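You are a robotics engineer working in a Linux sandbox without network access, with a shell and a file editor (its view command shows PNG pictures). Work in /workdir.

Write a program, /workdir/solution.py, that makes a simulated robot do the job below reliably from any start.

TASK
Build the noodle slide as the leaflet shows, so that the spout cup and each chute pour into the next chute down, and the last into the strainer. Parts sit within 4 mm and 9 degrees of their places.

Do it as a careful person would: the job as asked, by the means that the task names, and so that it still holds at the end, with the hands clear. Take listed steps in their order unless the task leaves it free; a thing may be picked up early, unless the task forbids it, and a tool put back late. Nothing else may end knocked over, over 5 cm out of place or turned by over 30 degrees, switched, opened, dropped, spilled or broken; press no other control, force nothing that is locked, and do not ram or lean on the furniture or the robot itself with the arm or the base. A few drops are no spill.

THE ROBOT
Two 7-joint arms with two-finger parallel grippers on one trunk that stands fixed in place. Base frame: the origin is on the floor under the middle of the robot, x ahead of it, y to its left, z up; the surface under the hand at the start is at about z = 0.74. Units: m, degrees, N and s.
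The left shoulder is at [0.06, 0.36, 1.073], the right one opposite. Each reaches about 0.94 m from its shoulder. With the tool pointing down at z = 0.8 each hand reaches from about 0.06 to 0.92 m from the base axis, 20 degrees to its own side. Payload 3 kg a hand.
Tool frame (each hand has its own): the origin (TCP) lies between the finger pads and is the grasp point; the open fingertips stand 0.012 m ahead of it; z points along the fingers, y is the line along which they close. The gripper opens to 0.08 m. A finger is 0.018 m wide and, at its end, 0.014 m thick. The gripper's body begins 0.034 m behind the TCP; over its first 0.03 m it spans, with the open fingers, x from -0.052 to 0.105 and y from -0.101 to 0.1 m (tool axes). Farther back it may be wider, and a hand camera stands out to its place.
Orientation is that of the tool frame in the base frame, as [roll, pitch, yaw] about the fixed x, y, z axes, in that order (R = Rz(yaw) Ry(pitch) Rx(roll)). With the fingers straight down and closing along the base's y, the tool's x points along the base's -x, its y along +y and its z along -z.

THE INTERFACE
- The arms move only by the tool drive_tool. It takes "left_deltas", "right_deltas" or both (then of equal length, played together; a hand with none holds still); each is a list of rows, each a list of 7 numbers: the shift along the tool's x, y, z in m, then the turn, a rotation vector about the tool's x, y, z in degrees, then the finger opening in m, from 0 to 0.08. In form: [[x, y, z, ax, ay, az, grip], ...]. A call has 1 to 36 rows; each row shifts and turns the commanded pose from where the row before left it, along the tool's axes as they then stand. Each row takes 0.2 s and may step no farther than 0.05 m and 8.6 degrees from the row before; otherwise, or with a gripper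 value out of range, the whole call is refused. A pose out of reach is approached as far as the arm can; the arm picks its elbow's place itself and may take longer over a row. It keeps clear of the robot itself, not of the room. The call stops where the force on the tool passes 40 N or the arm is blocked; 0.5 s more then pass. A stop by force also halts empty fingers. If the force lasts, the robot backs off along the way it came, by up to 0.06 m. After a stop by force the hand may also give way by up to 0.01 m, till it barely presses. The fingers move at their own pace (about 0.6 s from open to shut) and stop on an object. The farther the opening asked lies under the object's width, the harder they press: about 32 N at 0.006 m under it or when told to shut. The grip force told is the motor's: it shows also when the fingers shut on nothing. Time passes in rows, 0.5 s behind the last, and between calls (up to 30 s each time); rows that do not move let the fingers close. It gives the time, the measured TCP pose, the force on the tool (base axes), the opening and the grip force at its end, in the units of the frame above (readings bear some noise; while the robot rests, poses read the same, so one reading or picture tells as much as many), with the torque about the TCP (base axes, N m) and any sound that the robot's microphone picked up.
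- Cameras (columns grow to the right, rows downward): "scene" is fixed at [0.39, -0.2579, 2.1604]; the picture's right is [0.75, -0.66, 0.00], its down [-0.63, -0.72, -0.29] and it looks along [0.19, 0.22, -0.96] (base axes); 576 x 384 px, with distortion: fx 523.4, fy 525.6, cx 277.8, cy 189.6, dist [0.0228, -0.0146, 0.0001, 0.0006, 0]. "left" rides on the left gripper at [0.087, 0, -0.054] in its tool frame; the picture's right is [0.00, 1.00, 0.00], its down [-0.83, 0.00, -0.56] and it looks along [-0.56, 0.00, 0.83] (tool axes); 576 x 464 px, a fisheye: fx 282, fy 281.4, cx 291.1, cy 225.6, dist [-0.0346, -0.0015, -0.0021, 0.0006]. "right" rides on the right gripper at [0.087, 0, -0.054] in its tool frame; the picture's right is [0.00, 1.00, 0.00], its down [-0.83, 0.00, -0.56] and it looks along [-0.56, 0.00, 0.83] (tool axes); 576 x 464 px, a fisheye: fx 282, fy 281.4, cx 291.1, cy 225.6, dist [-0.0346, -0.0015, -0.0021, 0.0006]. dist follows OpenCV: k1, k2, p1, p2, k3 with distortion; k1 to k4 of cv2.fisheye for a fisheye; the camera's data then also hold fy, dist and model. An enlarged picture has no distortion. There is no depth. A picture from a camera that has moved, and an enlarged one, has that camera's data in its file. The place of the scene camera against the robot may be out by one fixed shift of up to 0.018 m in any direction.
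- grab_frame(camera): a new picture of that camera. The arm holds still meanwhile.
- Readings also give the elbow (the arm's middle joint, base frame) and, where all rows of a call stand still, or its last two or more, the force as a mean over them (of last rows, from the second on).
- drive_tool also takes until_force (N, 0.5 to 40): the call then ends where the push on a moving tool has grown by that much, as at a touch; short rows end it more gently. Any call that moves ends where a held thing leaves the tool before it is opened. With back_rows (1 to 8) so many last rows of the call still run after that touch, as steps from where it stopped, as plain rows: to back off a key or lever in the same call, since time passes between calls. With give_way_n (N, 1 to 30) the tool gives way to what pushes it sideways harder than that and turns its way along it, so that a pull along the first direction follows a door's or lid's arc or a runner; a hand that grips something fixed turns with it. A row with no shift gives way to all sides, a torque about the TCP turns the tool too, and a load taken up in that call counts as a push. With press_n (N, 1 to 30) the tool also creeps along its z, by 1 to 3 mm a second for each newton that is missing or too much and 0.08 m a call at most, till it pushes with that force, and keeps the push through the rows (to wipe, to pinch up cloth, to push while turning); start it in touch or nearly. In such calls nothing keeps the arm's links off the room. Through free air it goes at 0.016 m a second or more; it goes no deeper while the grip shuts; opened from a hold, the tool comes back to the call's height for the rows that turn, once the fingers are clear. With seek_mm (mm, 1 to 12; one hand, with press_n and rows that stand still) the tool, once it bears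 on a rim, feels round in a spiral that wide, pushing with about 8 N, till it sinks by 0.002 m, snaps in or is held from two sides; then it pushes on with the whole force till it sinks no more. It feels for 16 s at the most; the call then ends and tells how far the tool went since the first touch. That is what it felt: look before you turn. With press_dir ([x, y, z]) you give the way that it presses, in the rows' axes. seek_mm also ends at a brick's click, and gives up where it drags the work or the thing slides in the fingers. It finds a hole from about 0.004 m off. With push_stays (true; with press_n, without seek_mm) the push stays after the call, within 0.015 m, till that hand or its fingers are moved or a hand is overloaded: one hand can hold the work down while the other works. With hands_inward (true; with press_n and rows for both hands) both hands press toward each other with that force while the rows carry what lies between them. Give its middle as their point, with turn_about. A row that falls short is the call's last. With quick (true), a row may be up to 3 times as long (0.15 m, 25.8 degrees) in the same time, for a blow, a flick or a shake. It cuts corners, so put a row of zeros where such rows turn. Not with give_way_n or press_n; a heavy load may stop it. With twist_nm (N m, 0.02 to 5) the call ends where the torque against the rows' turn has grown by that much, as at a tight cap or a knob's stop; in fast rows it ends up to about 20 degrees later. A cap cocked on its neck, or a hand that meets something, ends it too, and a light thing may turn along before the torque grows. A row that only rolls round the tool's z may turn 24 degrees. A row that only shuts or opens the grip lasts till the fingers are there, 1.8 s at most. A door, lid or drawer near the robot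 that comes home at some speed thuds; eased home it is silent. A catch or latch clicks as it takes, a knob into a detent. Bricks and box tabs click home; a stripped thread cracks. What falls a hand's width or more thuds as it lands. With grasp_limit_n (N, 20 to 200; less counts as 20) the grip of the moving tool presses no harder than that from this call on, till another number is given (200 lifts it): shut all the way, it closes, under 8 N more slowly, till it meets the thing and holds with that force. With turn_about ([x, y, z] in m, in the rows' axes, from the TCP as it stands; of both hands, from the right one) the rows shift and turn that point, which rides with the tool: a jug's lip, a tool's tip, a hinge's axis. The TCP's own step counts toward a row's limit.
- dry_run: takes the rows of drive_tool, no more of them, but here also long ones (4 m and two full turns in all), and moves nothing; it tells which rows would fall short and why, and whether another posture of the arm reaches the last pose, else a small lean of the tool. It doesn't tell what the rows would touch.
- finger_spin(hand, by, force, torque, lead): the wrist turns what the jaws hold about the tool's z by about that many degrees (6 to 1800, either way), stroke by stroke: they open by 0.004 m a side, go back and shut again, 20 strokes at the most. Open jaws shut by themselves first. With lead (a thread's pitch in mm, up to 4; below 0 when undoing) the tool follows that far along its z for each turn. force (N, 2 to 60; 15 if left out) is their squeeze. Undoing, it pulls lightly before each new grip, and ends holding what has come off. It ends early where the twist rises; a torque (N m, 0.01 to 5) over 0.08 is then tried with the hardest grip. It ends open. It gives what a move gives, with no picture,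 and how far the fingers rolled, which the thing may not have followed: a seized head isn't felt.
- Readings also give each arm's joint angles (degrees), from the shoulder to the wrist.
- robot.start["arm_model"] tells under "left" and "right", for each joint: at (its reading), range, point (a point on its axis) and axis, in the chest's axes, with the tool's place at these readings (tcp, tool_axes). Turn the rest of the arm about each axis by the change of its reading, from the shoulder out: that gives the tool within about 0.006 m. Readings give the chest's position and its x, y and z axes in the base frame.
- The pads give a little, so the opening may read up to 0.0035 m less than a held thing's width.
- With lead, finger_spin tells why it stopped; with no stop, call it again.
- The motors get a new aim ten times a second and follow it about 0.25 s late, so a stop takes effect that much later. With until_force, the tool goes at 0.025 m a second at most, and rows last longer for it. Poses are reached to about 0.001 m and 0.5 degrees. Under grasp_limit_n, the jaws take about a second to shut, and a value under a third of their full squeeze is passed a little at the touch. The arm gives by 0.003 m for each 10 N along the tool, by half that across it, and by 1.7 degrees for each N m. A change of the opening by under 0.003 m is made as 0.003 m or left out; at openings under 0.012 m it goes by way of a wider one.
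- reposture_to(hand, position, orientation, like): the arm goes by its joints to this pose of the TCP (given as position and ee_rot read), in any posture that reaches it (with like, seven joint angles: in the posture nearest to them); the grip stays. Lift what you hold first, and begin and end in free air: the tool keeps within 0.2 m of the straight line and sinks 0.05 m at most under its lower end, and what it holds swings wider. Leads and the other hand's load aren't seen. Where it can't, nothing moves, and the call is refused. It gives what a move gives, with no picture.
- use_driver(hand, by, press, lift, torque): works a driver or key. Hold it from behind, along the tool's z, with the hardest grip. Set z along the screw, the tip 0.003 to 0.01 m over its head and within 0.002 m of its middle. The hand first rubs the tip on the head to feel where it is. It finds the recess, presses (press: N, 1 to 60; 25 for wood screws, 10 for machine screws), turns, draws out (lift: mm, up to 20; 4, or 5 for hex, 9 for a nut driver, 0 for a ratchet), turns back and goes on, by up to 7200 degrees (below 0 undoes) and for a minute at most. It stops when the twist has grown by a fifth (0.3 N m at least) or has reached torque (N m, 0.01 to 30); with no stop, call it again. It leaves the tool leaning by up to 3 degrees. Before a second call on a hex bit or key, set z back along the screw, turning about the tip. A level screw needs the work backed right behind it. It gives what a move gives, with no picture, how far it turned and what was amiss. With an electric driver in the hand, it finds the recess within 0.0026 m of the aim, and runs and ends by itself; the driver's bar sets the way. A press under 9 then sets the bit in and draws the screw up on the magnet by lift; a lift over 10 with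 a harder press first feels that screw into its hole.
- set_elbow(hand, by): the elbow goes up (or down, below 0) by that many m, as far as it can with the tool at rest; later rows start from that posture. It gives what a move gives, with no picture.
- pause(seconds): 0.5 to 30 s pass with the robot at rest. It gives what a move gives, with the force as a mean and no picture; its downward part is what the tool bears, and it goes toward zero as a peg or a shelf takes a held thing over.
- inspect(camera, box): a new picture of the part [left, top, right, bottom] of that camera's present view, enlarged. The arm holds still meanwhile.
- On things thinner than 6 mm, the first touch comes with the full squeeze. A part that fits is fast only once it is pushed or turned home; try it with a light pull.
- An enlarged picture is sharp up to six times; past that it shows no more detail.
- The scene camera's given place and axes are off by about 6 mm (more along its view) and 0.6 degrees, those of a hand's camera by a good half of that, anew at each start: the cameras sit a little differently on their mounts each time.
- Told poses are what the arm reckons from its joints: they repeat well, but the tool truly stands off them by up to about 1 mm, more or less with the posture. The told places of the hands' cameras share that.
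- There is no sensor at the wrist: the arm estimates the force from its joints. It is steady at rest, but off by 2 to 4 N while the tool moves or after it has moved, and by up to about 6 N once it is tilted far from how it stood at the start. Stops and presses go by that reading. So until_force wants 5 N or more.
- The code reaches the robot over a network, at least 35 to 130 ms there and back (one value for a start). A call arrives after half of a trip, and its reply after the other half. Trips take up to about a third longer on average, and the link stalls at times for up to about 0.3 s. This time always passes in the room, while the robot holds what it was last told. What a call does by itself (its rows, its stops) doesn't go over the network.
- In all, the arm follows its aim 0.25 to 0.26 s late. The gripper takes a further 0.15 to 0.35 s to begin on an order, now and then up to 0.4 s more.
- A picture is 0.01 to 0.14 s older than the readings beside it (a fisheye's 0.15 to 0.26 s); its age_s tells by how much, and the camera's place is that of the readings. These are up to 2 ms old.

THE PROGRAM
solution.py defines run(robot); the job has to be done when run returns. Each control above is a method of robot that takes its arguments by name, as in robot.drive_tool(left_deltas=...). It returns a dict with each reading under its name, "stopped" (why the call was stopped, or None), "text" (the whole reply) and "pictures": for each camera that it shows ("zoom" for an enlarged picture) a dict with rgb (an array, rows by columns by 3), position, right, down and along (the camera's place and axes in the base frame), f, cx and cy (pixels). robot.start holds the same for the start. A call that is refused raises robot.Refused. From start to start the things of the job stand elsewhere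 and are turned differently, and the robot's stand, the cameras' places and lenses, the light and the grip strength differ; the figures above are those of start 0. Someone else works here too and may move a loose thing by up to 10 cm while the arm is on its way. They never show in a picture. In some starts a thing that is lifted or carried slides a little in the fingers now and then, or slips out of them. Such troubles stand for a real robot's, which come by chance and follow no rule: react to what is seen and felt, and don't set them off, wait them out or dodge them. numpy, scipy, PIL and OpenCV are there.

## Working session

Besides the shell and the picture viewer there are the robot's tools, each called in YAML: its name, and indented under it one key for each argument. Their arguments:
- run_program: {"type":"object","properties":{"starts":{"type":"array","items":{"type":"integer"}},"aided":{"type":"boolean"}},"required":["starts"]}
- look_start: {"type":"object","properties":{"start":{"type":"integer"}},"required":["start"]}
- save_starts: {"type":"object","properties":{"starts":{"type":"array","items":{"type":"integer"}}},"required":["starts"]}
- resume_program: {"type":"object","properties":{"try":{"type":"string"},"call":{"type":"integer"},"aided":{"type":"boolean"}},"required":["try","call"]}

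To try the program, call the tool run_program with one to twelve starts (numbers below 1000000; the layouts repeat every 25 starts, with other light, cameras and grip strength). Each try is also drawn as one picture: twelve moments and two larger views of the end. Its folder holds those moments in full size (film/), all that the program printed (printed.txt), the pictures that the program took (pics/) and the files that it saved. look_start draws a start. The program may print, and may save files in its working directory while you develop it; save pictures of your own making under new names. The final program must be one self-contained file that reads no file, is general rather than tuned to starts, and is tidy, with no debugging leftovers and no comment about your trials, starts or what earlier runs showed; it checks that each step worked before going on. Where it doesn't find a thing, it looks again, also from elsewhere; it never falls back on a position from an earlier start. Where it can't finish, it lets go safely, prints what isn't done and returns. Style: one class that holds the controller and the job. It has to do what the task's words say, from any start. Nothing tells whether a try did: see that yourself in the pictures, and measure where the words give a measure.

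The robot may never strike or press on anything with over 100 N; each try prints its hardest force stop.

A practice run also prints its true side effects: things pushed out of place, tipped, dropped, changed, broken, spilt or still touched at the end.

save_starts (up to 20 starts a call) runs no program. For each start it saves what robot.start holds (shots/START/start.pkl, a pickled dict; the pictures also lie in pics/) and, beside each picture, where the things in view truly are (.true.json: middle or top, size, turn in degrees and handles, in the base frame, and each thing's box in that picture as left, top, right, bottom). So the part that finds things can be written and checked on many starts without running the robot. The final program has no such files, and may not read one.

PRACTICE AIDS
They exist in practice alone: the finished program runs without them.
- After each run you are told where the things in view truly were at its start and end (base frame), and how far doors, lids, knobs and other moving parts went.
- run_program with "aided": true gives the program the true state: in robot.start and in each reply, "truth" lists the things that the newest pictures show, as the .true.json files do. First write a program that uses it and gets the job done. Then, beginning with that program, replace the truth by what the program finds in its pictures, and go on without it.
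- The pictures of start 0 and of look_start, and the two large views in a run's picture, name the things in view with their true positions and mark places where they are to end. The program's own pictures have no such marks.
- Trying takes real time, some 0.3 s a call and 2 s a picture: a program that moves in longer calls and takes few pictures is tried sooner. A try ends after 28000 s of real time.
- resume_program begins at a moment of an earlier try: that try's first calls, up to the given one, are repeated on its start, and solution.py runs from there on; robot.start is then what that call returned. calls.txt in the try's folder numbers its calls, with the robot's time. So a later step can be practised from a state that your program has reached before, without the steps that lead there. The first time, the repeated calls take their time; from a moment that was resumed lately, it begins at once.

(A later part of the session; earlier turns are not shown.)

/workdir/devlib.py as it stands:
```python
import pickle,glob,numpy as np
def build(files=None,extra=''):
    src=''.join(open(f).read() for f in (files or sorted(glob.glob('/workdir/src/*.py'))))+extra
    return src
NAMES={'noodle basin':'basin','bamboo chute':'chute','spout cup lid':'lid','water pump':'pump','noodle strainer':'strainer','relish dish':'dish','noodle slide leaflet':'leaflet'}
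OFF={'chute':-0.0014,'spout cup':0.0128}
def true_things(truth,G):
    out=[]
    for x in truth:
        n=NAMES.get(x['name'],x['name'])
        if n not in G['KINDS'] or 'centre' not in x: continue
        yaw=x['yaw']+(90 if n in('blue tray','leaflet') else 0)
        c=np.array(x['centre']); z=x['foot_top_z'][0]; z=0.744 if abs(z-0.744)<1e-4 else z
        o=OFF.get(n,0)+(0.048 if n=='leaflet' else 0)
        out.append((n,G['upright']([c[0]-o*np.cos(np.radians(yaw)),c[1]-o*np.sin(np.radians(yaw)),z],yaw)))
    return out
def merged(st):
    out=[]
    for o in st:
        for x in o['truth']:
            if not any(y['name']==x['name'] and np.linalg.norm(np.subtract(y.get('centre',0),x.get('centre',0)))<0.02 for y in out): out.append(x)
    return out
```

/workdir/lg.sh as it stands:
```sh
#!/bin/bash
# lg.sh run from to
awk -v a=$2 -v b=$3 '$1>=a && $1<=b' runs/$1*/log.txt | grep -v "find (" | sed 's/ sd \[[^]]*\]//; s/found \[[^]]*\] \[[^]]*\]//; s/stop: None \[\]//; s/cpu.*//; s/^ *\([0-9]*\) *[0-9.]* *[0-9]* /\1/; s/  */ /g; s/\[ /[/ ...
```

```bash
cd /workdir && ls runs | tail -12; ./lg.sh 029_start106 0 75 220
```

```text
027_start13
027_start22
027_start7
028_start22
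029_start106
029_start110
029_start111
029_start117
029_start118
029_start121
029_start135
029_start22
3 PIC 0 right
5 PIC 1 right
7 PIC 2 right
7 fit3 basin like 0.44 share 1.00 step [2.2 -0.1 3.2 0. -0. 0.8] err [1.7 -3.3 3.9] yaw -0.1 lean 0.0/0
7 fit3 basin like 0.42 share 1.00 step [2.8 0.3 2.8 0. -0. 0.] err [2.3 -3. 3.4] yaw -0.1 lean 0.0/0
7 fit3 basin like 0.12 share 1.00 step [0.2 -0.3 0.4 0. 0. 0.2] err [63.4 6.1 0.8] yaw 36.2 lean 0.0/0
9 PIC 3 right
12 PIC 4 left
14 PIC 5 left
16 PIC 6 left
18 PIC 7 left
18 calibrate (8, [array([89.1, 1.1, -51.3]), array([83.4, 1.2, -48.3])], 'err [-0.1 -0.3 0.] yaw -0.4 lean 0.0/0') 
18 fit3 blue tray like 0.58 share 1.00 step [0.5 -1. -1. 0. -0.2 -0.4] err [0.4 -1.4 0.5] yaw 0.1 lean 0.2/0
18 fit3 blue tray like 0.60 share 1.00 step [-0. 0. -0.4 0. -0.2 -0.4] err [0.5 -1.5 0.4] yaw 0.1 lean 0.2/0
18 fit3 blue tray like 0.56 share 1.00 step [0.6 -0.5 0.4 -0.2 0.1 -0.7] err [3. -1.4 0.] yaw -0.0 lean 0.2/0
18 fit3 cream tray like 0.51 share 1.00 step [1.2 -0.7 0.5 -0.1 0.1 0.1] err [-1.7 -2.5 1.4] yaw 0.4 lean 0.1/0
18 fit3 cream tray like 0.50 share 1.00 step [2.4 -0.5 1.2 -0.1 0.1 -0.1] err [-1.3 -2.2 0.8] yaw 0.4 lean 0.2/0
18 fit3 cream tray like 0.47 share 1.00 step [-1.2 0.7 0.4 0.1 -0.1 0.3] err [-1.4 -1.9 0.7] yaw 0.4 lean 0.2/0
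18 fit3 leaflet like 0.56 share 0.44 step [-0.2 -0.8 0.1 -0. 0. 0.] no truth
18 fit3 leaflet like 0.57 share 0.44 step [-0. -0.7 0.1 -0. 0. -0.1] no truth
18 fit3 leaflet like 0.56 share 0.43 step [0.1 -0.7 0.1 -0. 0. 0.1] no truth
18 fit3 tallest pillar like 0.49 share 1.00 step [-0.1 -0. 0.1 -0. 0. -0.3] err [-0.9 0.1 -0.1] yaw 1.4 lean 0.0/0
18 fit3 tallest pillar like 0.46 share 0.94 step [0.1 -0.1 0.6 0. -0. 0.5] err [-0.8 0. -0.6] yaw -6.6 lean 0.0/0
18 fit3 tallest pillar like 0.47 share 1.00 step [0.2 0. -1.2 -0. -0. 0.3] err [-1.1 -0.2 1.] yaw -7.6 lean 0.0/0
18 fit3 chute like 0.41 share 1.00 step [-0.4 0.5 -0.6 0. 0. 0.9] err [-0.2 0.3 -1.1] yaw 0.4 lean 0.0/0
18 fit3 chute like 0.41 share 1.00 step [0.1 0. 0.1 0. 0. 0.7] err [-0.2 0.2 -1.1] yaw 0.3 lean 0.0/0
18 fit3 chute like 0.45 share 1.00 step [0.4 0.1 0. 0. 0. -0.] err [-0.4 -0.6 0.2] yaw -0.1 lean 0.0/0
18 fit3 chute like 0.41 share 1.00 step [-0. 0.4 -0.3 0. 0. 0.5] err [-0.2 0.2 -0.9] yaw 0.3 lean 0.0/0
18 fit3 chute like 0.42 share 1.00 step [-0.7 0.6 -0.3 0. 0. 0.6] err [-0.2 0.4 -1.2] yaw 0.4 lean 0.0/0
18 fit3 chute like 0.41 share 1.00 step [-1. -0.3 0.4 0. 0. 0.5] err [-0.1 0.4 -1.3] yaw 0.4 lean 0.0/0
18 fit3 chute like 0.37 share 1.00 step [-0.7 -0.2 0. 0. -0. 0.4] err [-0.7 0.4 -1.1] yaw 0.6 lean 0.0/0
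18 fit3 chute like 0.37 share 1.00 step [-0.5 0.1 -0.2 0. -0. 0.9] err [-0.8 0.5 -1.1] yaw 0.6 lean 0.0/0
18 fit3 chute like 0.37 share 1.00 step [-0.8 -0.3 0.1 0. -0. 0.4] err [-0.7 0.5 -1.2] yaw 0.6 lean 0.0/0
18 fit3 tall pillar like 0.46 share 0.91 step [-0.1 0.1 0.4 -0. 0. 0.1] err [-1. 0.1 -0.1] yaw -4.0 lean 0.0/0
18 fit3 tall pillar like 0.44 share 1.00 step [-0.1 -0.4 -0.1 -0. 0. -0.3] err [-1.3 0.1 0.5] yaw 5.9 lean 0.0/0
18 fit3 tall pillar like 0.14 share 0.93 step [0.2 0.7 -0.1 0. 0. 0.1] err [5.2 20.8 -0.9] yaw -5.7 lean 0.0/0
18 fit3 spout cup like 0.49 share 1.00 step [0.1 -0.2 0.2 0. -0. -0.7] err [1.5 -1.2 0.7] yaw 0.9 lean 0.0/0
18 fit3 spout cup like 0.47 share 1.00 step [-0.4 -0. 0.1 0. -0. -0.7] err [1.3 -1. 0.8] yaw 2.4 lean 0.0/0
18 fit3 spout cup like 0.49 share 1.00 step [0.1 0.3 0.3 0. -0. -0.5] err [1.8 -1.3 0.2] yaw -0.5 lean 0.0/0
18 fit3 short pillar like 0.39 share 1.00 step [-0.7 0.2 -0.5 -0. 0. -0.] err [-1.6 0.5 1.] yaw -4.2 lean 0.0/0
18 fit3 short pillar like 0.37 share 0.88 step [-0.7 -0.2 0.2 -0. 0. -0.1] err [-1.3 0.6 0.1] yaw 3.7 lean 0.0/0
18 fit3 short pillar like 0.36 share 0.89 step [-0.6 -0.2 0.2 0. 0. -0.1] err [-1.5 0.5 -0.2] yaw 16.0 lean 0.0/0
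18 fit3 strainer like 0.51 share 0.90 step [-0.1 0.3 0.1 -0. -0. -0.] err [0.1 -0.6 -1.7] yaw 0.0 lean 0.0/0
18 fit3 strainer like 0.29 share 1.00 step [0.3 0. 0. 0. -0. 0.] err [126.1 -220.4 -4.5] yaw 0.0 lean 0.0/0
18 fit3 strainer like 0.29 share 1.00 step [0.7 0.1 0.1 0. -0. 0.] err [125.7 -220.4 -4.7] yaw 0.0 lean 0.0/0
18 fit3 pump like 0.41 share 1.00 step [-0.1 0.3 -0.1 -0. -0. 0.] err [0.8 -1.7 -0.1] yaw 35.0 lean 0.0/0
18 fit3 pump like 0.40 share 1.00 step [0.3 0.7 -0.3 -0. -0. 0.] err [0.5 -1.7 0.2] yaw 41.3 lean 0.0/0
18 fit3 pump like 0.40 share 1.00 step [-0.2 1.5 0.2 -0. -0. 0.] err [1.3 -1.9 -0.4] yaw -44.7 lean 0.0/0
18 fit3 lid like 0.55 share 1.00 step [0.4 0.3 0.4 -0. -0. -0.] err [-0. -1.4 0.6] yaw 0.0 lean 0.0/0
18 fit3 lid like 0.55 share 1.00 step [-0.3 0.3 0.5 -0. -0. -0.] err [0.2 -1.5 0.3] yaw 0.0 lean 0.0/0
18 fit3 lid like 0.57 share 1.00 step [-0.8 0.6 0.3 -0. -0. -0.] err [0.2 -1.4 0.4] yaw 0.0 lean 0.0/0
18 fit3 dish like 0.56 share 0.99 step [-0. 1.4 0.6 -0. 0. -0.] err [0.6 -0.6 -1.] yaw 0.0 lean 0.0/0
18 fit3 dish like 0.55 share 1.00 step [-0.2 -0.2 -0.5 0. 0. -0.] err [0.1 -0.8 0.4] yaw 0.0 lean 0.0/0
18 fit3 dish like 0.56 share 1.00 step [0.1 0.7 0.5 -0. 0. 0.] err [0.4 -0.6 -0.6] yaw 0.0 lean 0.0/0
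18 fit3 dish like 0.59 share 1.00 step [0.6 0.2 0.6 -0. 0. -0.] err [-0.2 -0.6 -0.] yaw 0.0 lean 0.0/0
18 fit3 dish like 0.59 share 1.00 step [-0.2 -0. -0. -0. 0. -0.] err [-0.5 -0.4 1.] yaw 0.0 lean 0.0/0
18 fit3 dish like 0.58 share 1.00 step [-0.1 0.2 0.1 -0. 0. 0.] err [-0.3 -0.5 0.7] yaw 0.0 lean 0.0/0
18 fit3 shortest pillar like 0.29 share 0.86 step [-0.9 -0.3 0.1 0. 0. 0.1] err [-0.7 0.8 -0.2] yaw -15.9 lean 0.0/0
18 fit3 shortest pillar like 0.30 share 0.87 step [-1.1 0.7 0.3 -0. -0. -0.1] err [-1.1 0.8 -0.2] yaw 4.3 lean 0.0/0
18 fit3 shortest pillar like 0.30 share 0.86 step [-1.1 -0.1 0.4 -0. -0. -0.1] err [-0.9 0.9 -0.4] yaw 2.0 lean 0.0/0
18 survey 
21 set_elbow {'hand': 'left', 'by': 0.1} None
22 PIC 8 left
22 fit1 basin like 0.53 share 0.78 step [-0.2 -1. -0.1 -0. -0. 0.1] err [-0.1 0.8 -0.1] yaw -0.2 lean 0.0/0
22 exam basin like 0.53 share 0.78 step [-0.2 -1. -0.1 -0. -0. 0.1] err [-0.1 0.8 -0.1] yaw -0.2 lean 0.0/0
23 drive left 3 {'uf': 7} [645.6 -54. 774.1] F [0.8 0.5 0.] w 0.0216 
25 !!MOVED noodle basin [-28. -14. 0.] to [0.762, -0.036, 0.756] yaw -167.0 127.0 tilt 0 foot 0.74 [('right', [0.6804, -0.5369, 1.1206]), ('left', [0.6727, 0.0825, 0.7727])]
25 !!MOVED shortest pillar [1. 11. 0.] to [0.794, 0.418, 0.769] yaw 0.0 1.0 tilt 0 foot 0.744 [('right', [0.6804, -0.5369, 1.1206]), ('left', [0.6727, 0.0825, 0.7727])]
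25 !!MOVED short pillar [1. 10. 0.] to [0.738, 0.417, 0.793] yaw 0.0 1.0 tilt 0 foot 0.744 [('right', [0.6804, -0.5369, 1.1206]), ('left', [0.6727, 0.0825, 0.7727])]
25 !!MOVED tall pillar [1. 10. 0.] to [0.682, 0.417, 0.818] yaw 0.0 1.0 tilt 0 foot 0.744 [('right', [0.6804, -0.5369, 1.1206]), ('left', [0.6727, 0.0825, 0.7727])]
25 !!MOVED tallest pillar [1. 9. 0.] to [0.626, 0.416, 0.836] yaw 0.0 1.0 tilt 0 foot 0.744 [('right', [0.6804, -0.5369, 1.1206]), ('left', [0.6727, 0.0825, 0.7727])]
25 !!MOVED bamboo chute [3. 10. 0.] to [0.711, 0.196, 0.77] yaw 0.0 1.0 tilt 0 foot 0.744 [('right', [0.6804, -0.5369, 1.1206]), ('left', [0.6727, 0.0825, 0.7727])]
25 !!MOVED bamboo chute [3. 10. 0.] to [0.71, 0.272, 0.77] yaw 0.0 1.0 tilt 0 foot 0.744 [('right', [0.6804, -0.5369, 1.1206]), ('left', [0.6727, 0.0825, 0.7727])]
25 !!MOVED bamboo chute [2. 10. 0.] to [0.709, 0.348, 0.77] yaw 0.0 1.0 tilt 0 foot 0.744 [('right', [0.6804, -0.5369, 1.1206]), ('left', [0.6727, 0.0825, 0.7727])]
25 !!MOVED cream tray [3. 10. 0.] to [0.712, 0.302, 0.747] yaw 0.0 1.0 tilt 0 foot 0.74 [('right', [0.6804, -0.5369, 1.1206]), ('left', [0.6727, 0.0825, 0.7727])]
25 drive left 26 {'uf': 25} [672.7 82.5 772.7] F [-0.2 1.4 0.6] w 0.011 
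29 PIC 9 right
31 PIC 10 right
33 PIC 11 right
33 fit3 basin like 0.59 share 1.00 step [0. 0.5 0.2 -0. 0. 0.4] err [0.9 -0.8 0.1] yaw 0.1 lean 0.1/0
33 fit3 basin like 0.58 share 1.00 step [-0. 0.8 0.4 -0. 0. 0.5] err [0.9 -0.8 0.] yaw 0.1 lean 0.1/0
33 fit3 basin like 0.60 share 1.00 step [-0.3 0.9 0.4 -0. 0. 0.2] err [0.9 -0.8 0.1] yaw 0.1 lean 0.1/0
33 fit3 basin like 0.59 share 1.00 step [0. 0. 0.1 -0. 0. 0.] err [0.8 -0.8 0.1] yaw 0.1 lean 0.1/0
33 check_slide 
33 slide_basin RAISES ("the basin didn't slide along")
33 draw_basin_near RAISES ("the basin didn't slide along")
33 draw_basin_near 
33 plan pump right final=False effort 15.4 tilt 40 open 62/44 along 0 
35 PIC 12 right
35 fit1 pump like 0.39 share 1.00 step [-0.2 1. 0.1 0. -0.1 -0.] err [0.6 -0.6 0.] yaw 35.0 lean 0.1/0
35 exam pump like 0.39 share 1.00 step [-0.2 1. 0.1 0. -0.1 -0.] err [0.6 -0.6 0.] yaw 35.0 lean 0.1/0
36 drive right 3 {'uf': 7} [939.1 -443.4 783.3] F [3.1 -2. -0.6] w 0.0621 
38 fetch w 44.4 err [0.7 -0.5 -0.2] yaw 34.7 lean 0.2/0 
38 plan pump right final=False effort 7.3 tilt 40 open 62/44 along -1 
40 set_elbow {'hand': 'right', 'by': 0.1} None
41 PIC 13 right
41 fit1 pump like 0.21 share 0.72 step [-0.6 -0.4 0. -0.3 0.6 0.1] err [0.2 0. 0.] yaw 35.0 lean 0.8/1
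43 drive right 1 {'uf': 6} [657.9 -374.8 787.2] F [1. -3.7 -1.3] w 0.0444 stop: force [] 
43 lower twist 0 gap -0.3 err [-0.3 -0.3 0.1] yaw 34.9 lean 0.2/0 
44 deliver ==== open 13 
44 plan pump right final=True effort 0.8 tilt 10 open 62/44 along 0 
46 PIC 14 right
46 fit1 pump like 0.55 share 1.00 step [0.3 -0.6 0.1 0. -0.1 -0.] err [0.3 -1.1 0.2] yaw 34.9 lean 0.2/0
46 exam pump like 0.55 share 1.00 step [0.3 -0.6 0.1 0. -0.1 -0.] err [0.3 -1.1 0.2] yaw 34.9 lean 0.2/0
47 drive right 3 {'uf': 7} [658. -375.2 785.1] F [1.3 -1.6 -0.4] w 0.0623 
49 drive right 2 {} [658.6 -375.5 835.3] F [4.1 -1.4 -1.1] w 0.0345 stop: stopped in row 2 (right hand): the held thing left the tool; the commanded pose is now the md one [] 
50 fetch RAISES ('the pump slipped out of the fingers')
52 PIC 15 right
54 PIC 16 right
54 fit2 pump like 0.09 share 0.70 step [-0. 0.2 -0. -0. -0. 0.] err [317.5 37. 3.8] yaw -10.5 lean 0.0/89
54 fit2 pump like 0.05 share 0.70 step [-0.4 0.2 0. -0. -0. -0.] err [322. 49.2 6.6] yaw -12.5 lean 0.0/89
54 fit2 pump like 0.07 share 0.65 step [0.5 -0.5 -0. 0. 0. -0.] err [326.4 56.7 6.] yaw -27.3 lean 0.0/89
57 PIC 17 left
59 PIC 18 left
59 fit3 pump like 0.10 share 0.68 step [-0.1 -0.9 -0.1 0. -0. -0.] err [319.9 38.2 3.2] yaw -9.7 lean 0.0/89
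59 fit3 pump like 0.09 share 0.71 step [0.2 -0.2 -0.2 0. -0. 0.] err [317.8 37.1 5.1] yaw -9.3 lean 0.0/89
59 fit3 pump like 0.09 share 0.74 step [0. -0.4 -0.1 0. -0. -0.] err [315. 36.9 6.4] yaw -8.3 lean 0.0/89
62 PIC 19 right
64 PIC 20 right
64 fit3 pump like 0.09 share 0.68 step [-0.2 0.5 -0.2 -0. -0. 0.] err [319.4 37.1 3.6] yaw -17.2 lean 0.0/89
64 fit3 pump like 0.09 share 0.68 step [-0.2 0.2 -0.2 0. -0. 0.] err [317.5 37. 4.1] yaw -8.9 lean 0.0/89
64 fit3 pump like 0.08 share 0.70 step [-0.1 0.3 -0.3 0. -0. 0.] err [318.8 36.9 4.7] yaw -20.4 lean 0.0/89
67 PIC 21 left
69 PIC 22 left
69 fit3 pump like 0.08 share 0.70 step [-0.3 0.4 -0.3 0. -0. 0.] err [319.1 37.1 4.] yaw -16.9 lean 0.0/89
69 fit3 pump like 0.09 share 0.70 step [-2. 0.3 -0.3 0. -0. 0.] err [317.9 37.1 5.1] yaw -17.0 lean 0.0/89
69 fit3 pump like 0.08 share 0.70 step [-0.1 -0. -0.2 0. -0. 0.] err [316.6 36.9 5.] yaw 12.9 lean 0.0/89
69 look_for RAISES ("the pump isn't to be seen")
72 PIC 23 right
74 PIC 24 right
74 fit2 pump like 0.10 share 0.71 step [0.6 -0.4 0.1 0. 0. 0.] err [314.9 21.9 6.6] yaw -0.6 lean 0.0/89
74 fit2 pump like 0.10 share 0.70 step [0.2 -0.2 -0.1 0. 0. 0.] err [317.2 22.9 6.1] yaw -0.9 lean 0.0/89
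74 fit2 pump like 0.09 share 0.70 step [0.5 -0.4 0.1 0. 0. 0.] err [316.6 24.8 6.] yaw -1.7 lean 0.0/89
```

```bash
cd /workdir && ls runs/029_start106 runs/029_start106/film | head -50; cat runs/029_start106/calls.txt | sed -n 19,30p | cut -c1-600; cat vw.py; cat t5.py; cat drop_tail.py
```

```text
runs/029_start106:
calls.txt
film
film.png
log.txt
pics
pics.pkl
printed.txt
solution.py

runs/029_start106/film:
00_0s.png
01_25s.png
02_105s.png
03_151s.png
04_219s.png
05_283s.png
06_399s.png
07_506s.png
08_710s.png
09_885s.png
10_1156s.png
11_1156s.png
19 66.5 s drive_tool
20 70.2 s drive_tool
21 71.4 s set_elbow
22 71.5 s grab_frame
23 74.7 s drive_tool
24 76.1 s drive_tool
25 89.8 s drive_tool
26 91.6 s drive_tool
27 97.3 s drive_tool
28 101.0 s drive_tool
29 101.0 s grab_frame
30 105.2 s drive_tool
from devlib import *
import sys,time
exec(build())
np.set_printoptions(precision=2,suppress=True,linewidth=200)
def load(run): return pickle.load(open(glob.glob(f'runs/{run}*/pics.pkl')[0] if not '/' in run else run,'rb'))
def restore(o):
    j=NoodleSlide.__new__(NoodleSlide); vars(j).update(pickle.loads(o['state']))
    p=dict(o['pic']); p['rgb']=cv2.imdecode(p['rgb'],1)
    j.robot=Record(grab_frame=lambda camera:{'pictures':{camera:p},'stopped':None})
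    v=j.look(o['cam']); v.rgb=p['rgb']
    return j,v
def overlay(img,v,name,at,S,col,others=[]):
    d=exact_sketch(name,at,v,others)
    for c,r in zip(*project(v,d.points,at)): cv2.circle(img,(int((c+.5)*S*4),int((r+.5)*S*4)),3,col,-1,cv2.LINE_AA,2)
def draw(o,S=2,names=None,box=None):
    j,v=restore(o)
    img=cv2.resize(v.rgb[...,::-1].copy(),None,fx=S,fy=S,interpolation=cv2.INTER_CUBIC)
    for t in j.things:
        at=t.pose
        if j.held and t is j.held.part: at=j.tool(j.held.hand)@inverse(j.held.grip.tool)
        if names is None or t.name in names: overlay(img,v,t.name,at,S,(0,0,255) if j.held and t is j.held.part else (255,0,255),j.solids([t]))
    if box: img=img[box[1]*S:box[3]*S,box[0]*S:box[2]*S]
    cv2.putText(img,str(o['call']),(5,20),0,0.7,(0,255,255),2)
    return img
def sheet(imgs,cols):
    while len(imgs)%cols: imgs.append(imgs[0]*0)
    cv2.imwrite('v/a.png',np.vstack([np.hstack(imgs[i:i+cols]) for i in range(0,len(imgs),cols)]))
if __name__=='__main__':
    P=load(sys.argv[1]); idx=[int(i) for i in sys.argv[2].split()]
    S=int(sys.argv[3]); cols=int(sys.argv[4]); box=eval(sys.argv[5]) if len(sys.argv)>5 else None
    names=sys.argv[6].split(',') if len(sys.argv)>6 else None
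    sheet([draw(P[i],S,names,box) for i in idx],cols)
from vw import *
import time as _t
src=open("dev_tail.py").read()
exec(src[src.index('_NAMES='):src.index('class _Rob')].replace("open('log.txt','w')","None"))
if __name__=='__main__':
  P=load(sys.argv[1])
  for i,o in enumerate(P):
    j,v=restore(o); _D.truth=o['truth']
    if not j.held or o['cam']!=j.held.hand: continue
    h=j.held; tool=j.tool(h.hand); n=h.part.name
    nominal=min(grips_of(n),key=lambda g:length(step_between(g.tool,h.grip.tool)*[300,300,300,1,1,1])).tool
    exp=tool@inverse(nominal)
    m=measure(n,exp,[v],[],(1.2,1.5,1.5,0.3,1.5,0.7),tool)
    b=measure('basin',j.basin.pose,[v],j.bodies([j.basin])+placed(KINDS[n].solids,m.pose),(3,3,1,.15,.15,1))
    print(i,n,'like %.2f'%m.likeness,'step',step_between(tool,m.pose@nominal)*[1e3,1e3,1e3,1,1,1],'sd',np.sqrt(np.diag(m.doubt))*[1e3,1e3,1e3,1,1,1],'\n     prior',_err(n,exp),'| meas',_err(n,m.pose),'| basin',_err('basin',b.pose))
_DROPS={'chute':3,'short pillar':1}
_fetch0=NoodleSlide.fetch
def _fetch1(self):
    _fetch0(self)
    n=self.held.part.name; h=self.held.hand
    if _DROPS.get(n) and self.setbacks==0:
        _DROPS[n]-=1; r=np.random.default_rng(_D.calls)
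        if n=='chute' and _DROPS[n]: return
        turn=[r.uniform(-8,8),-26,0] if n=='chute' else [0,r.choice([-16,16]),0]
        tool=self.tool(h); goal=tool.copy(); goal[:3,:3]=(self.held.part.pose@pose(turn=turn)@self.held.grip.tool)[:3,:3]
        self.drive(h,[raised(goal,-0.02*(n=='chute'))],rest=2)
        w=float(min(self.held.grip.width+0.012,0.08)); _L('##DROP',n,turn)
        self.robot.r.drive_tool(**{h+'_deltas':[[0,0,0,0,0,0,w],[0,0,0,0,0,0,w],[0,0,0,0,0,0,w],[0,0,-0.04,0,0,0,w],[0,0,0,0,0,0,0.0]]})
        self.drive(h,rest=1)
NoodleSlide.fetch=_fetch1
```

```bash
cd /workdir && python3 vw.py 029_start106 "8 9 10 11" 1 2 None
```

```text
(no output)
```

View /workdir/v/a.png

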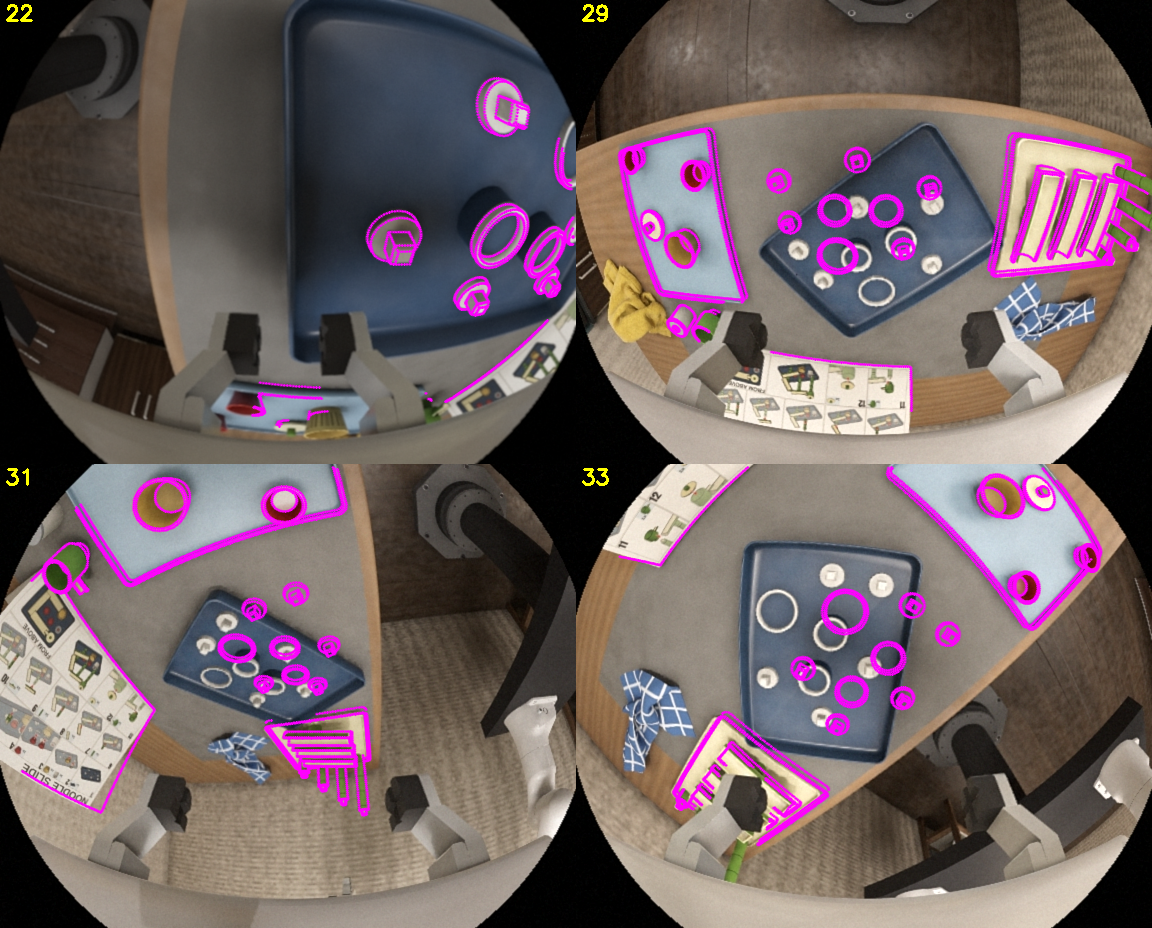

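View /workdir/runs/029_start106/film.png

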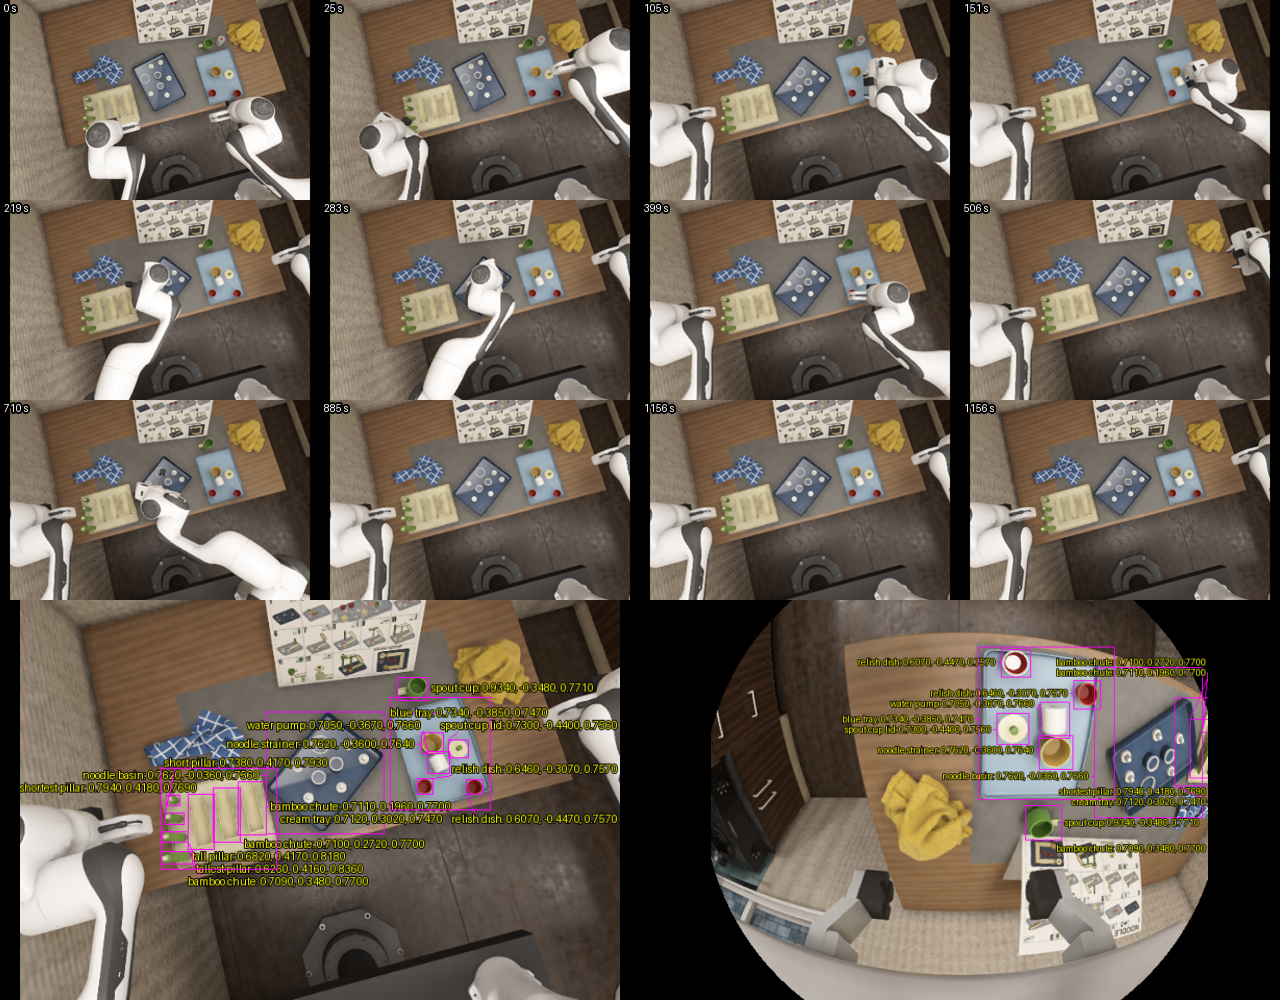

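```bash
cd /workdir && for d in runs/02[0-9]_*; do if [ -f $d/log.txt ]; then a=$(grep -m1 -B3 "until_force': 25" $d/log.txt | grep "MOVED noodle basin" | sed 's/.*basin \(\[[^]]*\]\) to \(\[[^]]*\]\) yaw \([^ ]*\) \([^ ]*\).*/\1 \3->\4/' | tr -s ' '); b=$(grep -m1 "until_force': 25" $d/log.txt | sed 's/.*drive \([a-z]*\) \([0-9]*\).* w \([0-9.]*\).*/\1 \2 w \3/'); c=$(grep -m1 "slide_basin" $d/log.txt | sed 's/.*array(\[[^]]*\]), //; s/np.float64//; s/cpu.*//' | cut -c1-8); echo "$(basename $d | cut -c1-14) $a $b $c"; fi; done | awk 'NF>3' | tail -70
```

```text
020_start11 [-109. 0. 0.] -90.0->-90.0 right 3 w 0.003 
020_start12 [-124. -30. 0.] -94.0->-95.0 right 3 w 0.003 
020_start14 [-154. 29. 0.] -94.0->-95.0 right 4 w 0.003 
020_start2 [-94. 15. 0.] -87.0->-87.0 right 3 w 0.003 
020_start3 [-90. 43. 0.] -10.0->-10.0 right 3 w 0.0031 
020_start8 [-139. -1. 0.] -83.0->-83.0 right 3 w 0.003 
020_start9 [-78. -1. 0.] -91.0->-91.0 right 2 w 0.0031 
021_start10 [-80. 38. 0.] 178.0->178.0 left 2 w 0.0029 (177.993
021_start11 [-103. 0. 0.] -90.0->-90.0 left 3 w 0.003 (-90.029
021_start12 [-119. -39. 0.] -94.0->-94.0 right 3 w 0.0027 (-94.428
021_start18 [-93. -40. 0.] 167.0->108.0 left 18 w 0.0028 (106.784
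021_start21 [-115. -21. 0.] -92.0->-92.0 right 3 w 0.003 (-92.226
021_start3 [-87. 38. 0.] -9.0->20.0 right 19 w 0.0031 (20.6376
021_start6 [-84. -39. 0.] -167.0->104.0 left 26 w 0.0028 (102.614
021_start7 [-111. -1. 0.] -87.0->-87.0 right 3 w 0.003 (-87.262
023_start11 [-106. -2. 0.] -90.0->-90.0 left 3 w 0.003 (-90.073
023_start15 [-110. -39. 0.] -171.0->-171.0 left 3 w 0.0029 (-171.18
023_start17 [-127. -20. 0.] -99.0->-98.0 right 3 w 0.0029 (-98.678
023_start20 [-187. 20. 0.] -94.0->-94.0 right 5 w 0.0029   20   6
023_start22 [-123. 1. 0.] -91.0->-91.0 left 3 w 0.0029 (-91.069
023_start3 [-87. 38. 0.] -9.0->20.0 right 19 w 0.0031 (20.7143
023_start4 [-99. 0. 0.] -87.0->-87.0 left 3 w 0.0027 (-87.088
023_start6 [-84. -40. 0.] -167.0->104.0 left 26 w 0.0028 (102.617
024_start105 [-87. 1. 0.] -94.0->-94.0 left 2 w 0.0029 (-94.209
024_start11 [-105. -1. 0.] -90.0->-90.0 left 3 w 0.003 (-90.068
024_start110 [-82. 40. 0.] 178.0->178.0 left 2 w 0.003 (178.042
024_start113 [-117. 19. 0.] -93.0->-93.0 left 3 w 0.0029 (-93.231
024_start116 [-123. -20. 0.] -84.0->-84.0 left 3 w 0.0029 (-83.964
024_start119 [-90. 18. 0.] 172.0->172.0 left 2 w 0.0029 (171.693
024_start123 [-94. 21. 0.] 166.0->166.0 left 3 w 0.0029 (165.841
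024_start22 [-123. 1. 0.] -91.0->-91.0 left 3 w 0.0029 (-91.047
025_start105 [-87. 0. 0.] -94.0->-94.0 left 2 w 0.0029 (-94.164
025_start110 [-80. 40. 0.] 178.0->178.0 left 2 w 0.003 (178.041
025_start13 [-119. -2. 0.] -93.0->-93.0 left 3 w 0.0029 (-93.275
025_start22 [-124. 0. 0.] -91.0->-91.0 left 3 w 0.0029 (-91.082
026_start105 [-89. -1. 0.] -94.0->-94.0 left 2 w 0.0029 (-94.162
026_start13 [-120. -2. 1.] -93.0->-93.0 left 3 w 0.0029 (-93.220
026_start2 [-132. -1. 0.] -87.0->-88.0 right 3 w 0.003 (-87.344
026_start22 [-123. 1. 0.] -91.0->-91.0 left 3 w 0.0029 (-91.052
027_start105 [-88. -1. 0.] -94.0->-94.0 left 2 w 0.0029 (-94.129
027_start13 [-119. -1. 0.] -93.0->-93.0 left 3 w 0.0028 (-93.240
027_start22 [-122. 0. 0.] -91.0->-91.0 left 3 w 0.0029 (-91.108
027_start7 [-111. 0. 0.] -87.0->-87.0 right 3 w 0.003 (-87.294
029_start106  left 26 w 0.011   33  10
029_start110 [-82. 39. 0.] 178.0->178.0 left 2 w 0.003 (177.979
029_start111 [-103. 2. 0.] -90.0->-90.0 left 3 w 0.0029 (-90.027
029_start117 [-125. -21. 0.] -99.0->-99.0 right 3 w 0.0028 (-98.728
029_start118 [-92. -38. 0.] 167.0->108.0 left 18 w 0.0029 (106.840
029_start121 [-113. -20. 0.] -92.0->-92.0 right 3 w 0.0029 (-92.138
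029_start135 [-80. 40. 0.] 178.0->178.0 left 2 w 0.0026   33  10
029_start22 [-123. 0. 0.] -91.0->-91.0 left 3 w 0.0029 (-91.125
```

```bash
cd /workdir && cat tplan.py; cat devlib.py; cat t27.py; cat t29.py
```

```text
from devlib import *
import time,sys,truths,pickle
exec(build())
np.set_printoptions(precision=2,suppress=True,linewidth=200)
def job_for(s):
    st=pickle.load(open(f'shots/{s}/start.pkl','rb'))
    j=NoodleSlide(Record(start=st)); j.last_hand=None
    for n,a in true_things(truths.truth(s),globals()): next(t for t in j.things if t.name==n and t.pose is None).pose=a
    if j.things[3].pose is None: j.things[3].pose=upright((max(0.97,apply(j.basin.pose,model('basin').points)[:,0].max()+0.025),j.basin.pose[1,3],0.74))
    if j.things[1].pose is None:
        c=j.things[2]; ys=[t.pose[1,3] for t in j.known(j.things) if t.name in('pump','dish','lid','strainer','spout cup')]
        j.things[1].pose=upright((0.745 if c.pose[0,3]>0.68 else 0.695,(min(ys)+max(ys))/2,0.74))
    if s in (1,6,10): j.things[1].pose={1:upright((0.695,-0.22,0.74)),6:upright((0.734,-0.385,0.74),1),10:upright((0.748,-0.412,0.74),-16)}[s]
    return j
def settool(j,h,a):
    j.reading=dict(j.reading); j.reading[h+'_position']=place_of(a); j.reading[h+'_ee_rot']=Rotation.from_matrix(a[:3,:3]).as_euler('xyz',degrees=True)
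if __name__=='__main__':
  for s in [int(a) for a in sys.argv[1:]] or range(25):
    j=job_for(s); t0=time.time()
    if len(j.known(j.things))<17: print(s,'missing',[t.name for t in j.things if t.pose is None]); continue
    b0=j.basin.pose; j.slide_basin=lambda h,g,path:(j.note_basin(path[-1]),h)[1]; h=j.draw_basin_near()
    out=f'{s} {h} shift {(place_of(j.basin.pose)-place_of(b0))[:2]} turn {wrap(yaw_of(j.basin.pose)-yaw_of(b0)):.0f} t{time.time()-t0:.0f}:'
    for h in HANDS: settool(j,h,j.parking(h))
    for name,seat_ in STEPS:
        for k in range(3):
            parts=[p for p in j.parts if p.name==name and p.seat is None]
            w=j.plan(parts,seat_)
            if not w:
                try: w=j.plan_clearing(parts[0],[p for p in j.parts if p.seat is None]); w.final=False; out+=' CLEAR '+w.part.name
                except RuntimeError: out+=f' {name}:NONE'; parts[0].seat=seat_; break
            part=w.part
            o=HANDS[1-HANDS.index(w.hand)]
            if not j.way_to(o,j.parking(o)): out+=' !PARK'
            settool(j,o,j.parking(o))
            tilt=(180-lean_of(w.grip.tool))*np.sign(-w.grip.tool[2,0])
            j.opening[w.hand]=w.grip.opening
            r1=j.way_to(w.hand,raised(part.pose@w.grip.tool,HOVER))
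            settool(j,w.hand,raised(w.end,HOVER)@w.grip.tool)
            if w.effort>2.5 or not w.final or not r1: out+=f" {name[:9]}{'' if w.final else '*'}:{w.hand[0]}{tilt:.0f}/{w.effort:.1f}{'B' if 0.02<w.grip.width<0.03 else ''}{'N' if w.grip.opening-w.grip.width<0.01 else ''}{'@%.0f'%(1000*w.grip.tool[0,3]) if w.grip.tool[0,3] else ''}{'' if r1 else '!R1'}"
            part.pose=w.end; part.shifts+=1
            if w.final: part.seat=inverse(j.basin.pose)@w.end; break
        j.note_basin(j.basin.pose)
    print(out,'t%.0f'%(time.time()-t0),flush=True)
import pickle,glob,numpy as np
def build(files=None,extra=''):
    src=''.join(open(f).read() for f in (files or sorted(glob.glob('/workdir/src/*.py'))))+extra
    return src
NAMES={'noodle basin':'basin','bamboo chute':'chute','spout cup lid':'lid','water pump':'pump','noodle strainer':'strainer','relish dish':'dish','noodle slide leaflet':'leaflet'}
OFF={'chute':-0.0014,'spout cup':0.0128}
def true_things(truth,G):
    out=[]
    for x in truth:
        n=NAMES.get(x['name'],x['name'])
        if n not in G['KINDS'] or 'centre' not in x: continue
        yaw=x['yaw']+(90 if n in('blue tray','leaflet') else 0)
        c=np.array(x['centre']); z=x['foot_top_z'][0]; z=0.744 if abs(z-0.744)<1e-4 else z
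        o=OFF.get(n,0)+(0.048 if n=='leaflet' else 0)
        out.append((n,G['upright']([c[0]-o*np.cos(np.radians(yaw)),c[1]-o*np.sin(np.radians(yaw)),z],yaw)))
    return out
def merged(st):
    out=[]
    for o in st:
        for x in o['truth']:
            if not any(y['name']==x['name'] and np.linalg.norm(np.subtract(y.get('centre',0),x.get('centre',0)))<0.02 for y in out): out.append(x)
    return out
from t5 import *
from t5 import _D,_true,_err
from scipy.spatial import ConvexHull
for name in ('chute','spout cup','shortest pillar','lid','dish','strainer'):
    S=KINDS[name].solids; pts=surface(S,0.7*MM)[0]
    g=np.random.default_rng(0).uniform(pts.min(0),pts.max(0),(300000,3)); ins=np.zeros(len(g),bool)
    for b,into in placed(S,pose()): ins|=solid_distance(b,apply(into,g))<0
    c=g[ins].mean(0); H=ConvexHull(pts); V=pts[H.vertices]
    # basins of attraction: descend the height of the middle over directions
    d=unit(np.random.default_rng(1).normal(size=(400,3))); rng=np.random.default_rng(2)
    h=lambda d:((V-c)@d.T).max(0)
    for k in range(600):
        e=unit(d+rng.normal(size=d.shape)*0.03*0.995**k); b=h(e)<h(d); d[b]=e[b]
    if KINDS[name].period<360: d=np.column_stack([length(d[:,:2]),0*d[:,0],d[:,2]])
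    out=[]
    for x in d:
        for o in out:
            if x@o[0]>0.995: o[1]+=1; break
        else: out.append([x,1])
    print(name,c*1000)
    for x,n in sorted(out,key=lambda o:-o[1])[:8]: print('   down',x,'n',n,'tilt %.1f'%np.degrees(np.arccos(-x[2])),'h %.1f'%(1000*h(x[None])[0]))
P=load('024_start22'); print([x for x in P[38]['truth'] if 'chute' in x['name']])
sheet([draw(P[i],1,['chute']) if 0 else cv2.imdecode(P[i]['pic']['rgb'],1)[...,::-1] for i in (36,37,38,39)],2)
from t5 import *
from collections import Counter
def why(j,part):
    G=grips_at(part.name,part.pose); C=Counter()
    for hand in HANDS:
      e=j.efforts(part.pose[None],G,(hand,))[0,0]
      for g,x in zip(G,e):
        if not np.isfinite(x): continue
        T=raised(part.pose,np.linspace(0,HOVER,5))@g.tool; B=moved(hand_balls(g.opening)+[0,0,0,MM],T)
        hit=tuple(th.name for th in j.things if th is not part and th.pose is not None and touches(B,placed(KINDS[th.name].solids,th.pose)))
        if not hit: hit=('free' if is_free(j.shoulder[hand],T,hand_balls(g.opening),MM,j.obstacles(hand,[part])) else 'other',hand,round((180-lean_of(g.tool))*np.sign(-g.tool[2,0])))
        C[hit]+=1
    print(C)
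if __name__=='__main__':
  for r in ('22','105','13'):
    P=load('026_start'+r); j,v=restore(P[-1]); j.setbacks=0; part=[p for p in j.parts if p.name=='short pillar'][0]
    if j.held: j.held.part.pose=None; j.held=None
    print(place_of(part.pose)*1000,part.pose[:3,2],place_of(j.trays[1].pose)*1000); why(j,part)
```

```bash
cd /workdir && rm -rf src_old6 && cp -r src src_old6 && sed 's/^exec(build())/exec(build().replace("(-90, -60, -30, 30, 60, 90)","()"))/' tplan.py > tplan0.py && (python3 tplan0.py 3 6 18 > /tmp/a.txt & python3 tplan.py 3 6 18 > /tmp/b.txt; wait); echo NO TURN; cat /tmp/a.txt; echo TURN; cat /tmp/b.txt
```

```text
NO TURN
3 right shift [-0.09  0.  ] turn 0 t2: shortest :l-30/5.4B chute*:l-10/8.3 chute:r-50/3.2 t10
6 left shift [-0.06 -0.04] turn 0 t1: pump*:r-50/17.4 pump:r30/5.3 tallest p*:l0/5.7 spout cup:r-40/5.6 t18
18 right shift [-0.07 -0.04] turn 0 t1: CLEAR strainer pump*:r0/0.0 pump:NONE tallest p*:l0/5.5 spout cup:r40/9.0 t30
TURN
3 right shift [-0.09  0.04] turn 30 t2: chute:l10/3.4 t8
6 left shift [-0.09 -0.04] turn -90 t3: pump:r-50/10.7 spout cup:r-50/4.9 t11
18 left shift [-0.09 -0.04] turn -60 t3: spout cup:r-50/6.7 t11
```

```bash
cd /workdir && for r in 029_start117 029_start135; do echo == $r; n=$(grep -m1 "plan strainer" runs/$r/log.txt | awk '{print $1}'); ./lg.sh $r $n $((n+32)) 200 | grep -v "PIC\|set_elbow"; done
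```

```text
== 029_start117
64 fit1 pump like 0.25 share 1.00 step [-0.2 0.5 0. 0.4 -0.3 -0.3] err [-0.6 0.2 0.] yaw -44.0 lean 0.5/0
64 deliver ==== open 12 
64 plan strainer right final=True effort 0.0 tilt 0 open 80/62 along 0 
66 fit1 strainer like 0.72 share 0.91 step [-0.2 1.1 0.2 0. -0. 0.] err [-0.3 1. 0.2] yaw 0.0 lean 0.0/0
66 exam strainer like 0.72 share 0.91 step [-0.2 1.1 0.2 0. -0. 0.] err [-0.3 1. 0.2] yaw 0.0 lean 0.0/0
67 drive right 3 {'uf': 7} [726.5 -201.6 784.] F [-0.4 1.5 -1.1] w 0.08 
69 fetch w 58.8 err [-0.4 0.1 0.1] yaw 0.0 lean 0.3/0 
69 plan strainer right final=True effort 0.0 tilt -0 open 80/62 along -0 
70 !!SLID noodle strainer [-0.8 1.6 1.8] tilt 5 z 0.79
71 fit1 strainer like 0.38 share 0.77 step [-2.2 -0.3 -0.7 -0.8 1.6 0.] err [-2.2 0.3 5.3] yaw 0.0 lean 1.9/5
71 fit1 basin like 0.43 share 0.42 step [0.1 -0.6 -0.2 0.1 -0.1 -0.] err [-0.4 -0.2 -0.2] yaw 0.2 lean 0.1/0
73 drive right 1 {'uf': 6} [598.7 72.7 794.2] F [0.4 1.6 1.5] w 0.0584 stop: force [] 
74 lower RAISES ("the strainer didn't sink into its place")
74 deliver RAISES ("the strainer didn't sink into its place")
81 fit3 basin like 0.49 share 0.89 step [0.9 0.1 2.2 -0. 0.1 0.] err [0.2 -1.1 2.2] yaw 0.2 lean 0.1/0
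81 fit3 pump like 0.60 share 1.00 step [-0.2 -0.2 0.9 0.4 -0.2 0.1] err [-0.1 -1.3 0.9] yaw -43.6 lean 0.5/0
81 check_slide 
82 plan strainer right final=True effort 0.6 tilt 2 open 80/62 along 1 
84 fit1 strainer like 0.40 share 0.77 step [-0.1 0.4 0.1 0.4 0.1 -0.] err [-1.9 0.7 5.3] yaw 0.0 lean 0.5/5
84 fit1 basin like 0.46 share 0.43 step [-0.9 -0.6 -0.4 0. -0.1 -0.] err [-0.3 -0.1 -0.4] yaw 0.2 lean 0.1/0
86 drive right 1 {'uf': 6} [597.8 73.1 793.2] F [-0.8 1.3 0.7] w 0.0584 stop: force [] 
87 lower RAISES ("the strainer didn't sink into its place")
87 deliver RAISES ("the strainer didn't sink into its place")
94 fit3 basin like 0.51 share 0.90 step [0.1 -0.1 2.8 -0. 0. -0.] err [0.1 -1.2 2.8] yaw 0.2 lean 0.0/0
94 fit3 pump like 0.63 share 1.00 step [-0.1 -0.7 1.1 -0.3 -0.1 0.] err [-0. -1.5 1.1] yaw -43.7 lean 0.3/0
94 check_slide 
95 plan strainer right final=True effort 1.6 tilt 2 open 80/62 along 1 
== 029_start135
84 fit1 pump like 0.22 share 1.00 step [-0.1 0.5 -0.1 0.1 -0.1 0.1] err [0.1 0.2 -0.1] yaw 16.5 lean 0.1/0
84 deliver ==== open 12 
84 plan strainer right final=True effort 0.5 tilt 10 open 80/62 along 0 
87 fit1 strainer like 0.67 share 1.00 step [0.6 2.2 0.9 -0. -0. 0.] err [0.3 2. 0.8] yaw 0.0 lean 0.1/0
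87 exam strainer like 0.67 share 1.00 step [0.6 2.2 0.9 -0. -0. 0.] err [0.3 2. 0.8] yaw 0.0 lean 0.1/0
88 drive right 3 {'uf': 7} [729.2 -367. 785.1] F [0.6 0.8 0.2] w 0.0799 
90 fetch w 60.1 err [-0.5 1.3 -0.5] yaw 0.0 lean 0.1/0 
90 plan strainer right final=True effort 0.4 tilt 10 open 80/62 along 0 
92 fit1 strainer like 0.54 share 0.76 step [-0.5 -0. -0.1 0.3 0.2 -0.1] err [-0.5 2.2 -0.1] yaw 0.0 lean 0.6/0
92 fit1 basin like 0.47 share 0.61 step [0.6 -0.1 0.1 0. 0.1 -0.4] err [-0.4 0.1 0.1] yaw -1.0 lean 0.1/0
94 drive right 1 {'uf': 6} [771.2 -0.7 792.4] F [1.3 0.9 0.2] w 0.0601 stop: force [] 
95 lower RAISES ("the strainer didn't sink into its place")
95 deliver RAISES ("the strainer didn't sink into its place")
102 fit3 basin like 0.42 share 0.90 step [0.2 1.2 -0.5 -0.1 0. 0.2] err [0.1 -1.3 -0.5] yaw -0.4 lean 0.1/0
102 fit3 pump like 0.58 share 1.00 step [0.5 -0.4 -1.6 -0.2 0.2 0.2] err [0.8 -1.2 -1.6] yaw 16.8 lean 0.3/0
102 check_slide 
103 plan strainer right final=False effort 5.3 tilt 10 open 80/62 along 1 
105 fit1 strainer like 0.66 share 0.75 step [0.8 -0.4 0.1 -0.6 -0.5 0.3] err [-0.4 1.6 0.6] yaw 0.0 lean 0.8/1
107 drive right 1 {'uf': 6} [690.1 -329.4 785.] F [1.1 1.5 0.1] w 0.0601 stop: force [] 
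107 lower twist 0 gap -0.4 err [-0.4 1.7 0.1] yaw 0.0 lean 0.1/0 
108 deliver ==== open 12 
108 plan strainer right final=True effort 0.6 tilt 10 open 80/62 along 0 
110 fit1 strainer like 0.71 share 1.00 step [0.1 -1.2 -0.4 0. -0. -0.] err [0.3 0.8 -0.3] yaw 0.0 lean 0.1/0
110 exam strainer like 0.71 share 1.00 step [0.1 -1.2 -0.4 0. -0. -0.] err [0.3 0.8 -0.3] yaw 0.0 lean 0.1/0
111 drive right 3 {'uf': 7} [689.5 -329.2 785.] F [-0.9 0.2 1.3] w 0.0799 
113 fetch w 59.4 err [-0.1 1. 0.] yaw 0.0 lean 0.2/0 
113 plan strainer right final=True effort 0.8 tilt 10 open 80/62 along -0 
115 fit1 strainer like 0.61 share 0.74 step [-0.1 0. 0. 0.1 0.1 -0.1] err [-0.6 0.3 0.3] yaw 0.0 lean 0.3/0
115 fit1 basin like 0.47 share 0.62 step [0.5 -1.1 0.2 0. -0. -0.1] err [-0.4 -0.2 0.2] yaw -0.5 lean 0.0/0
```

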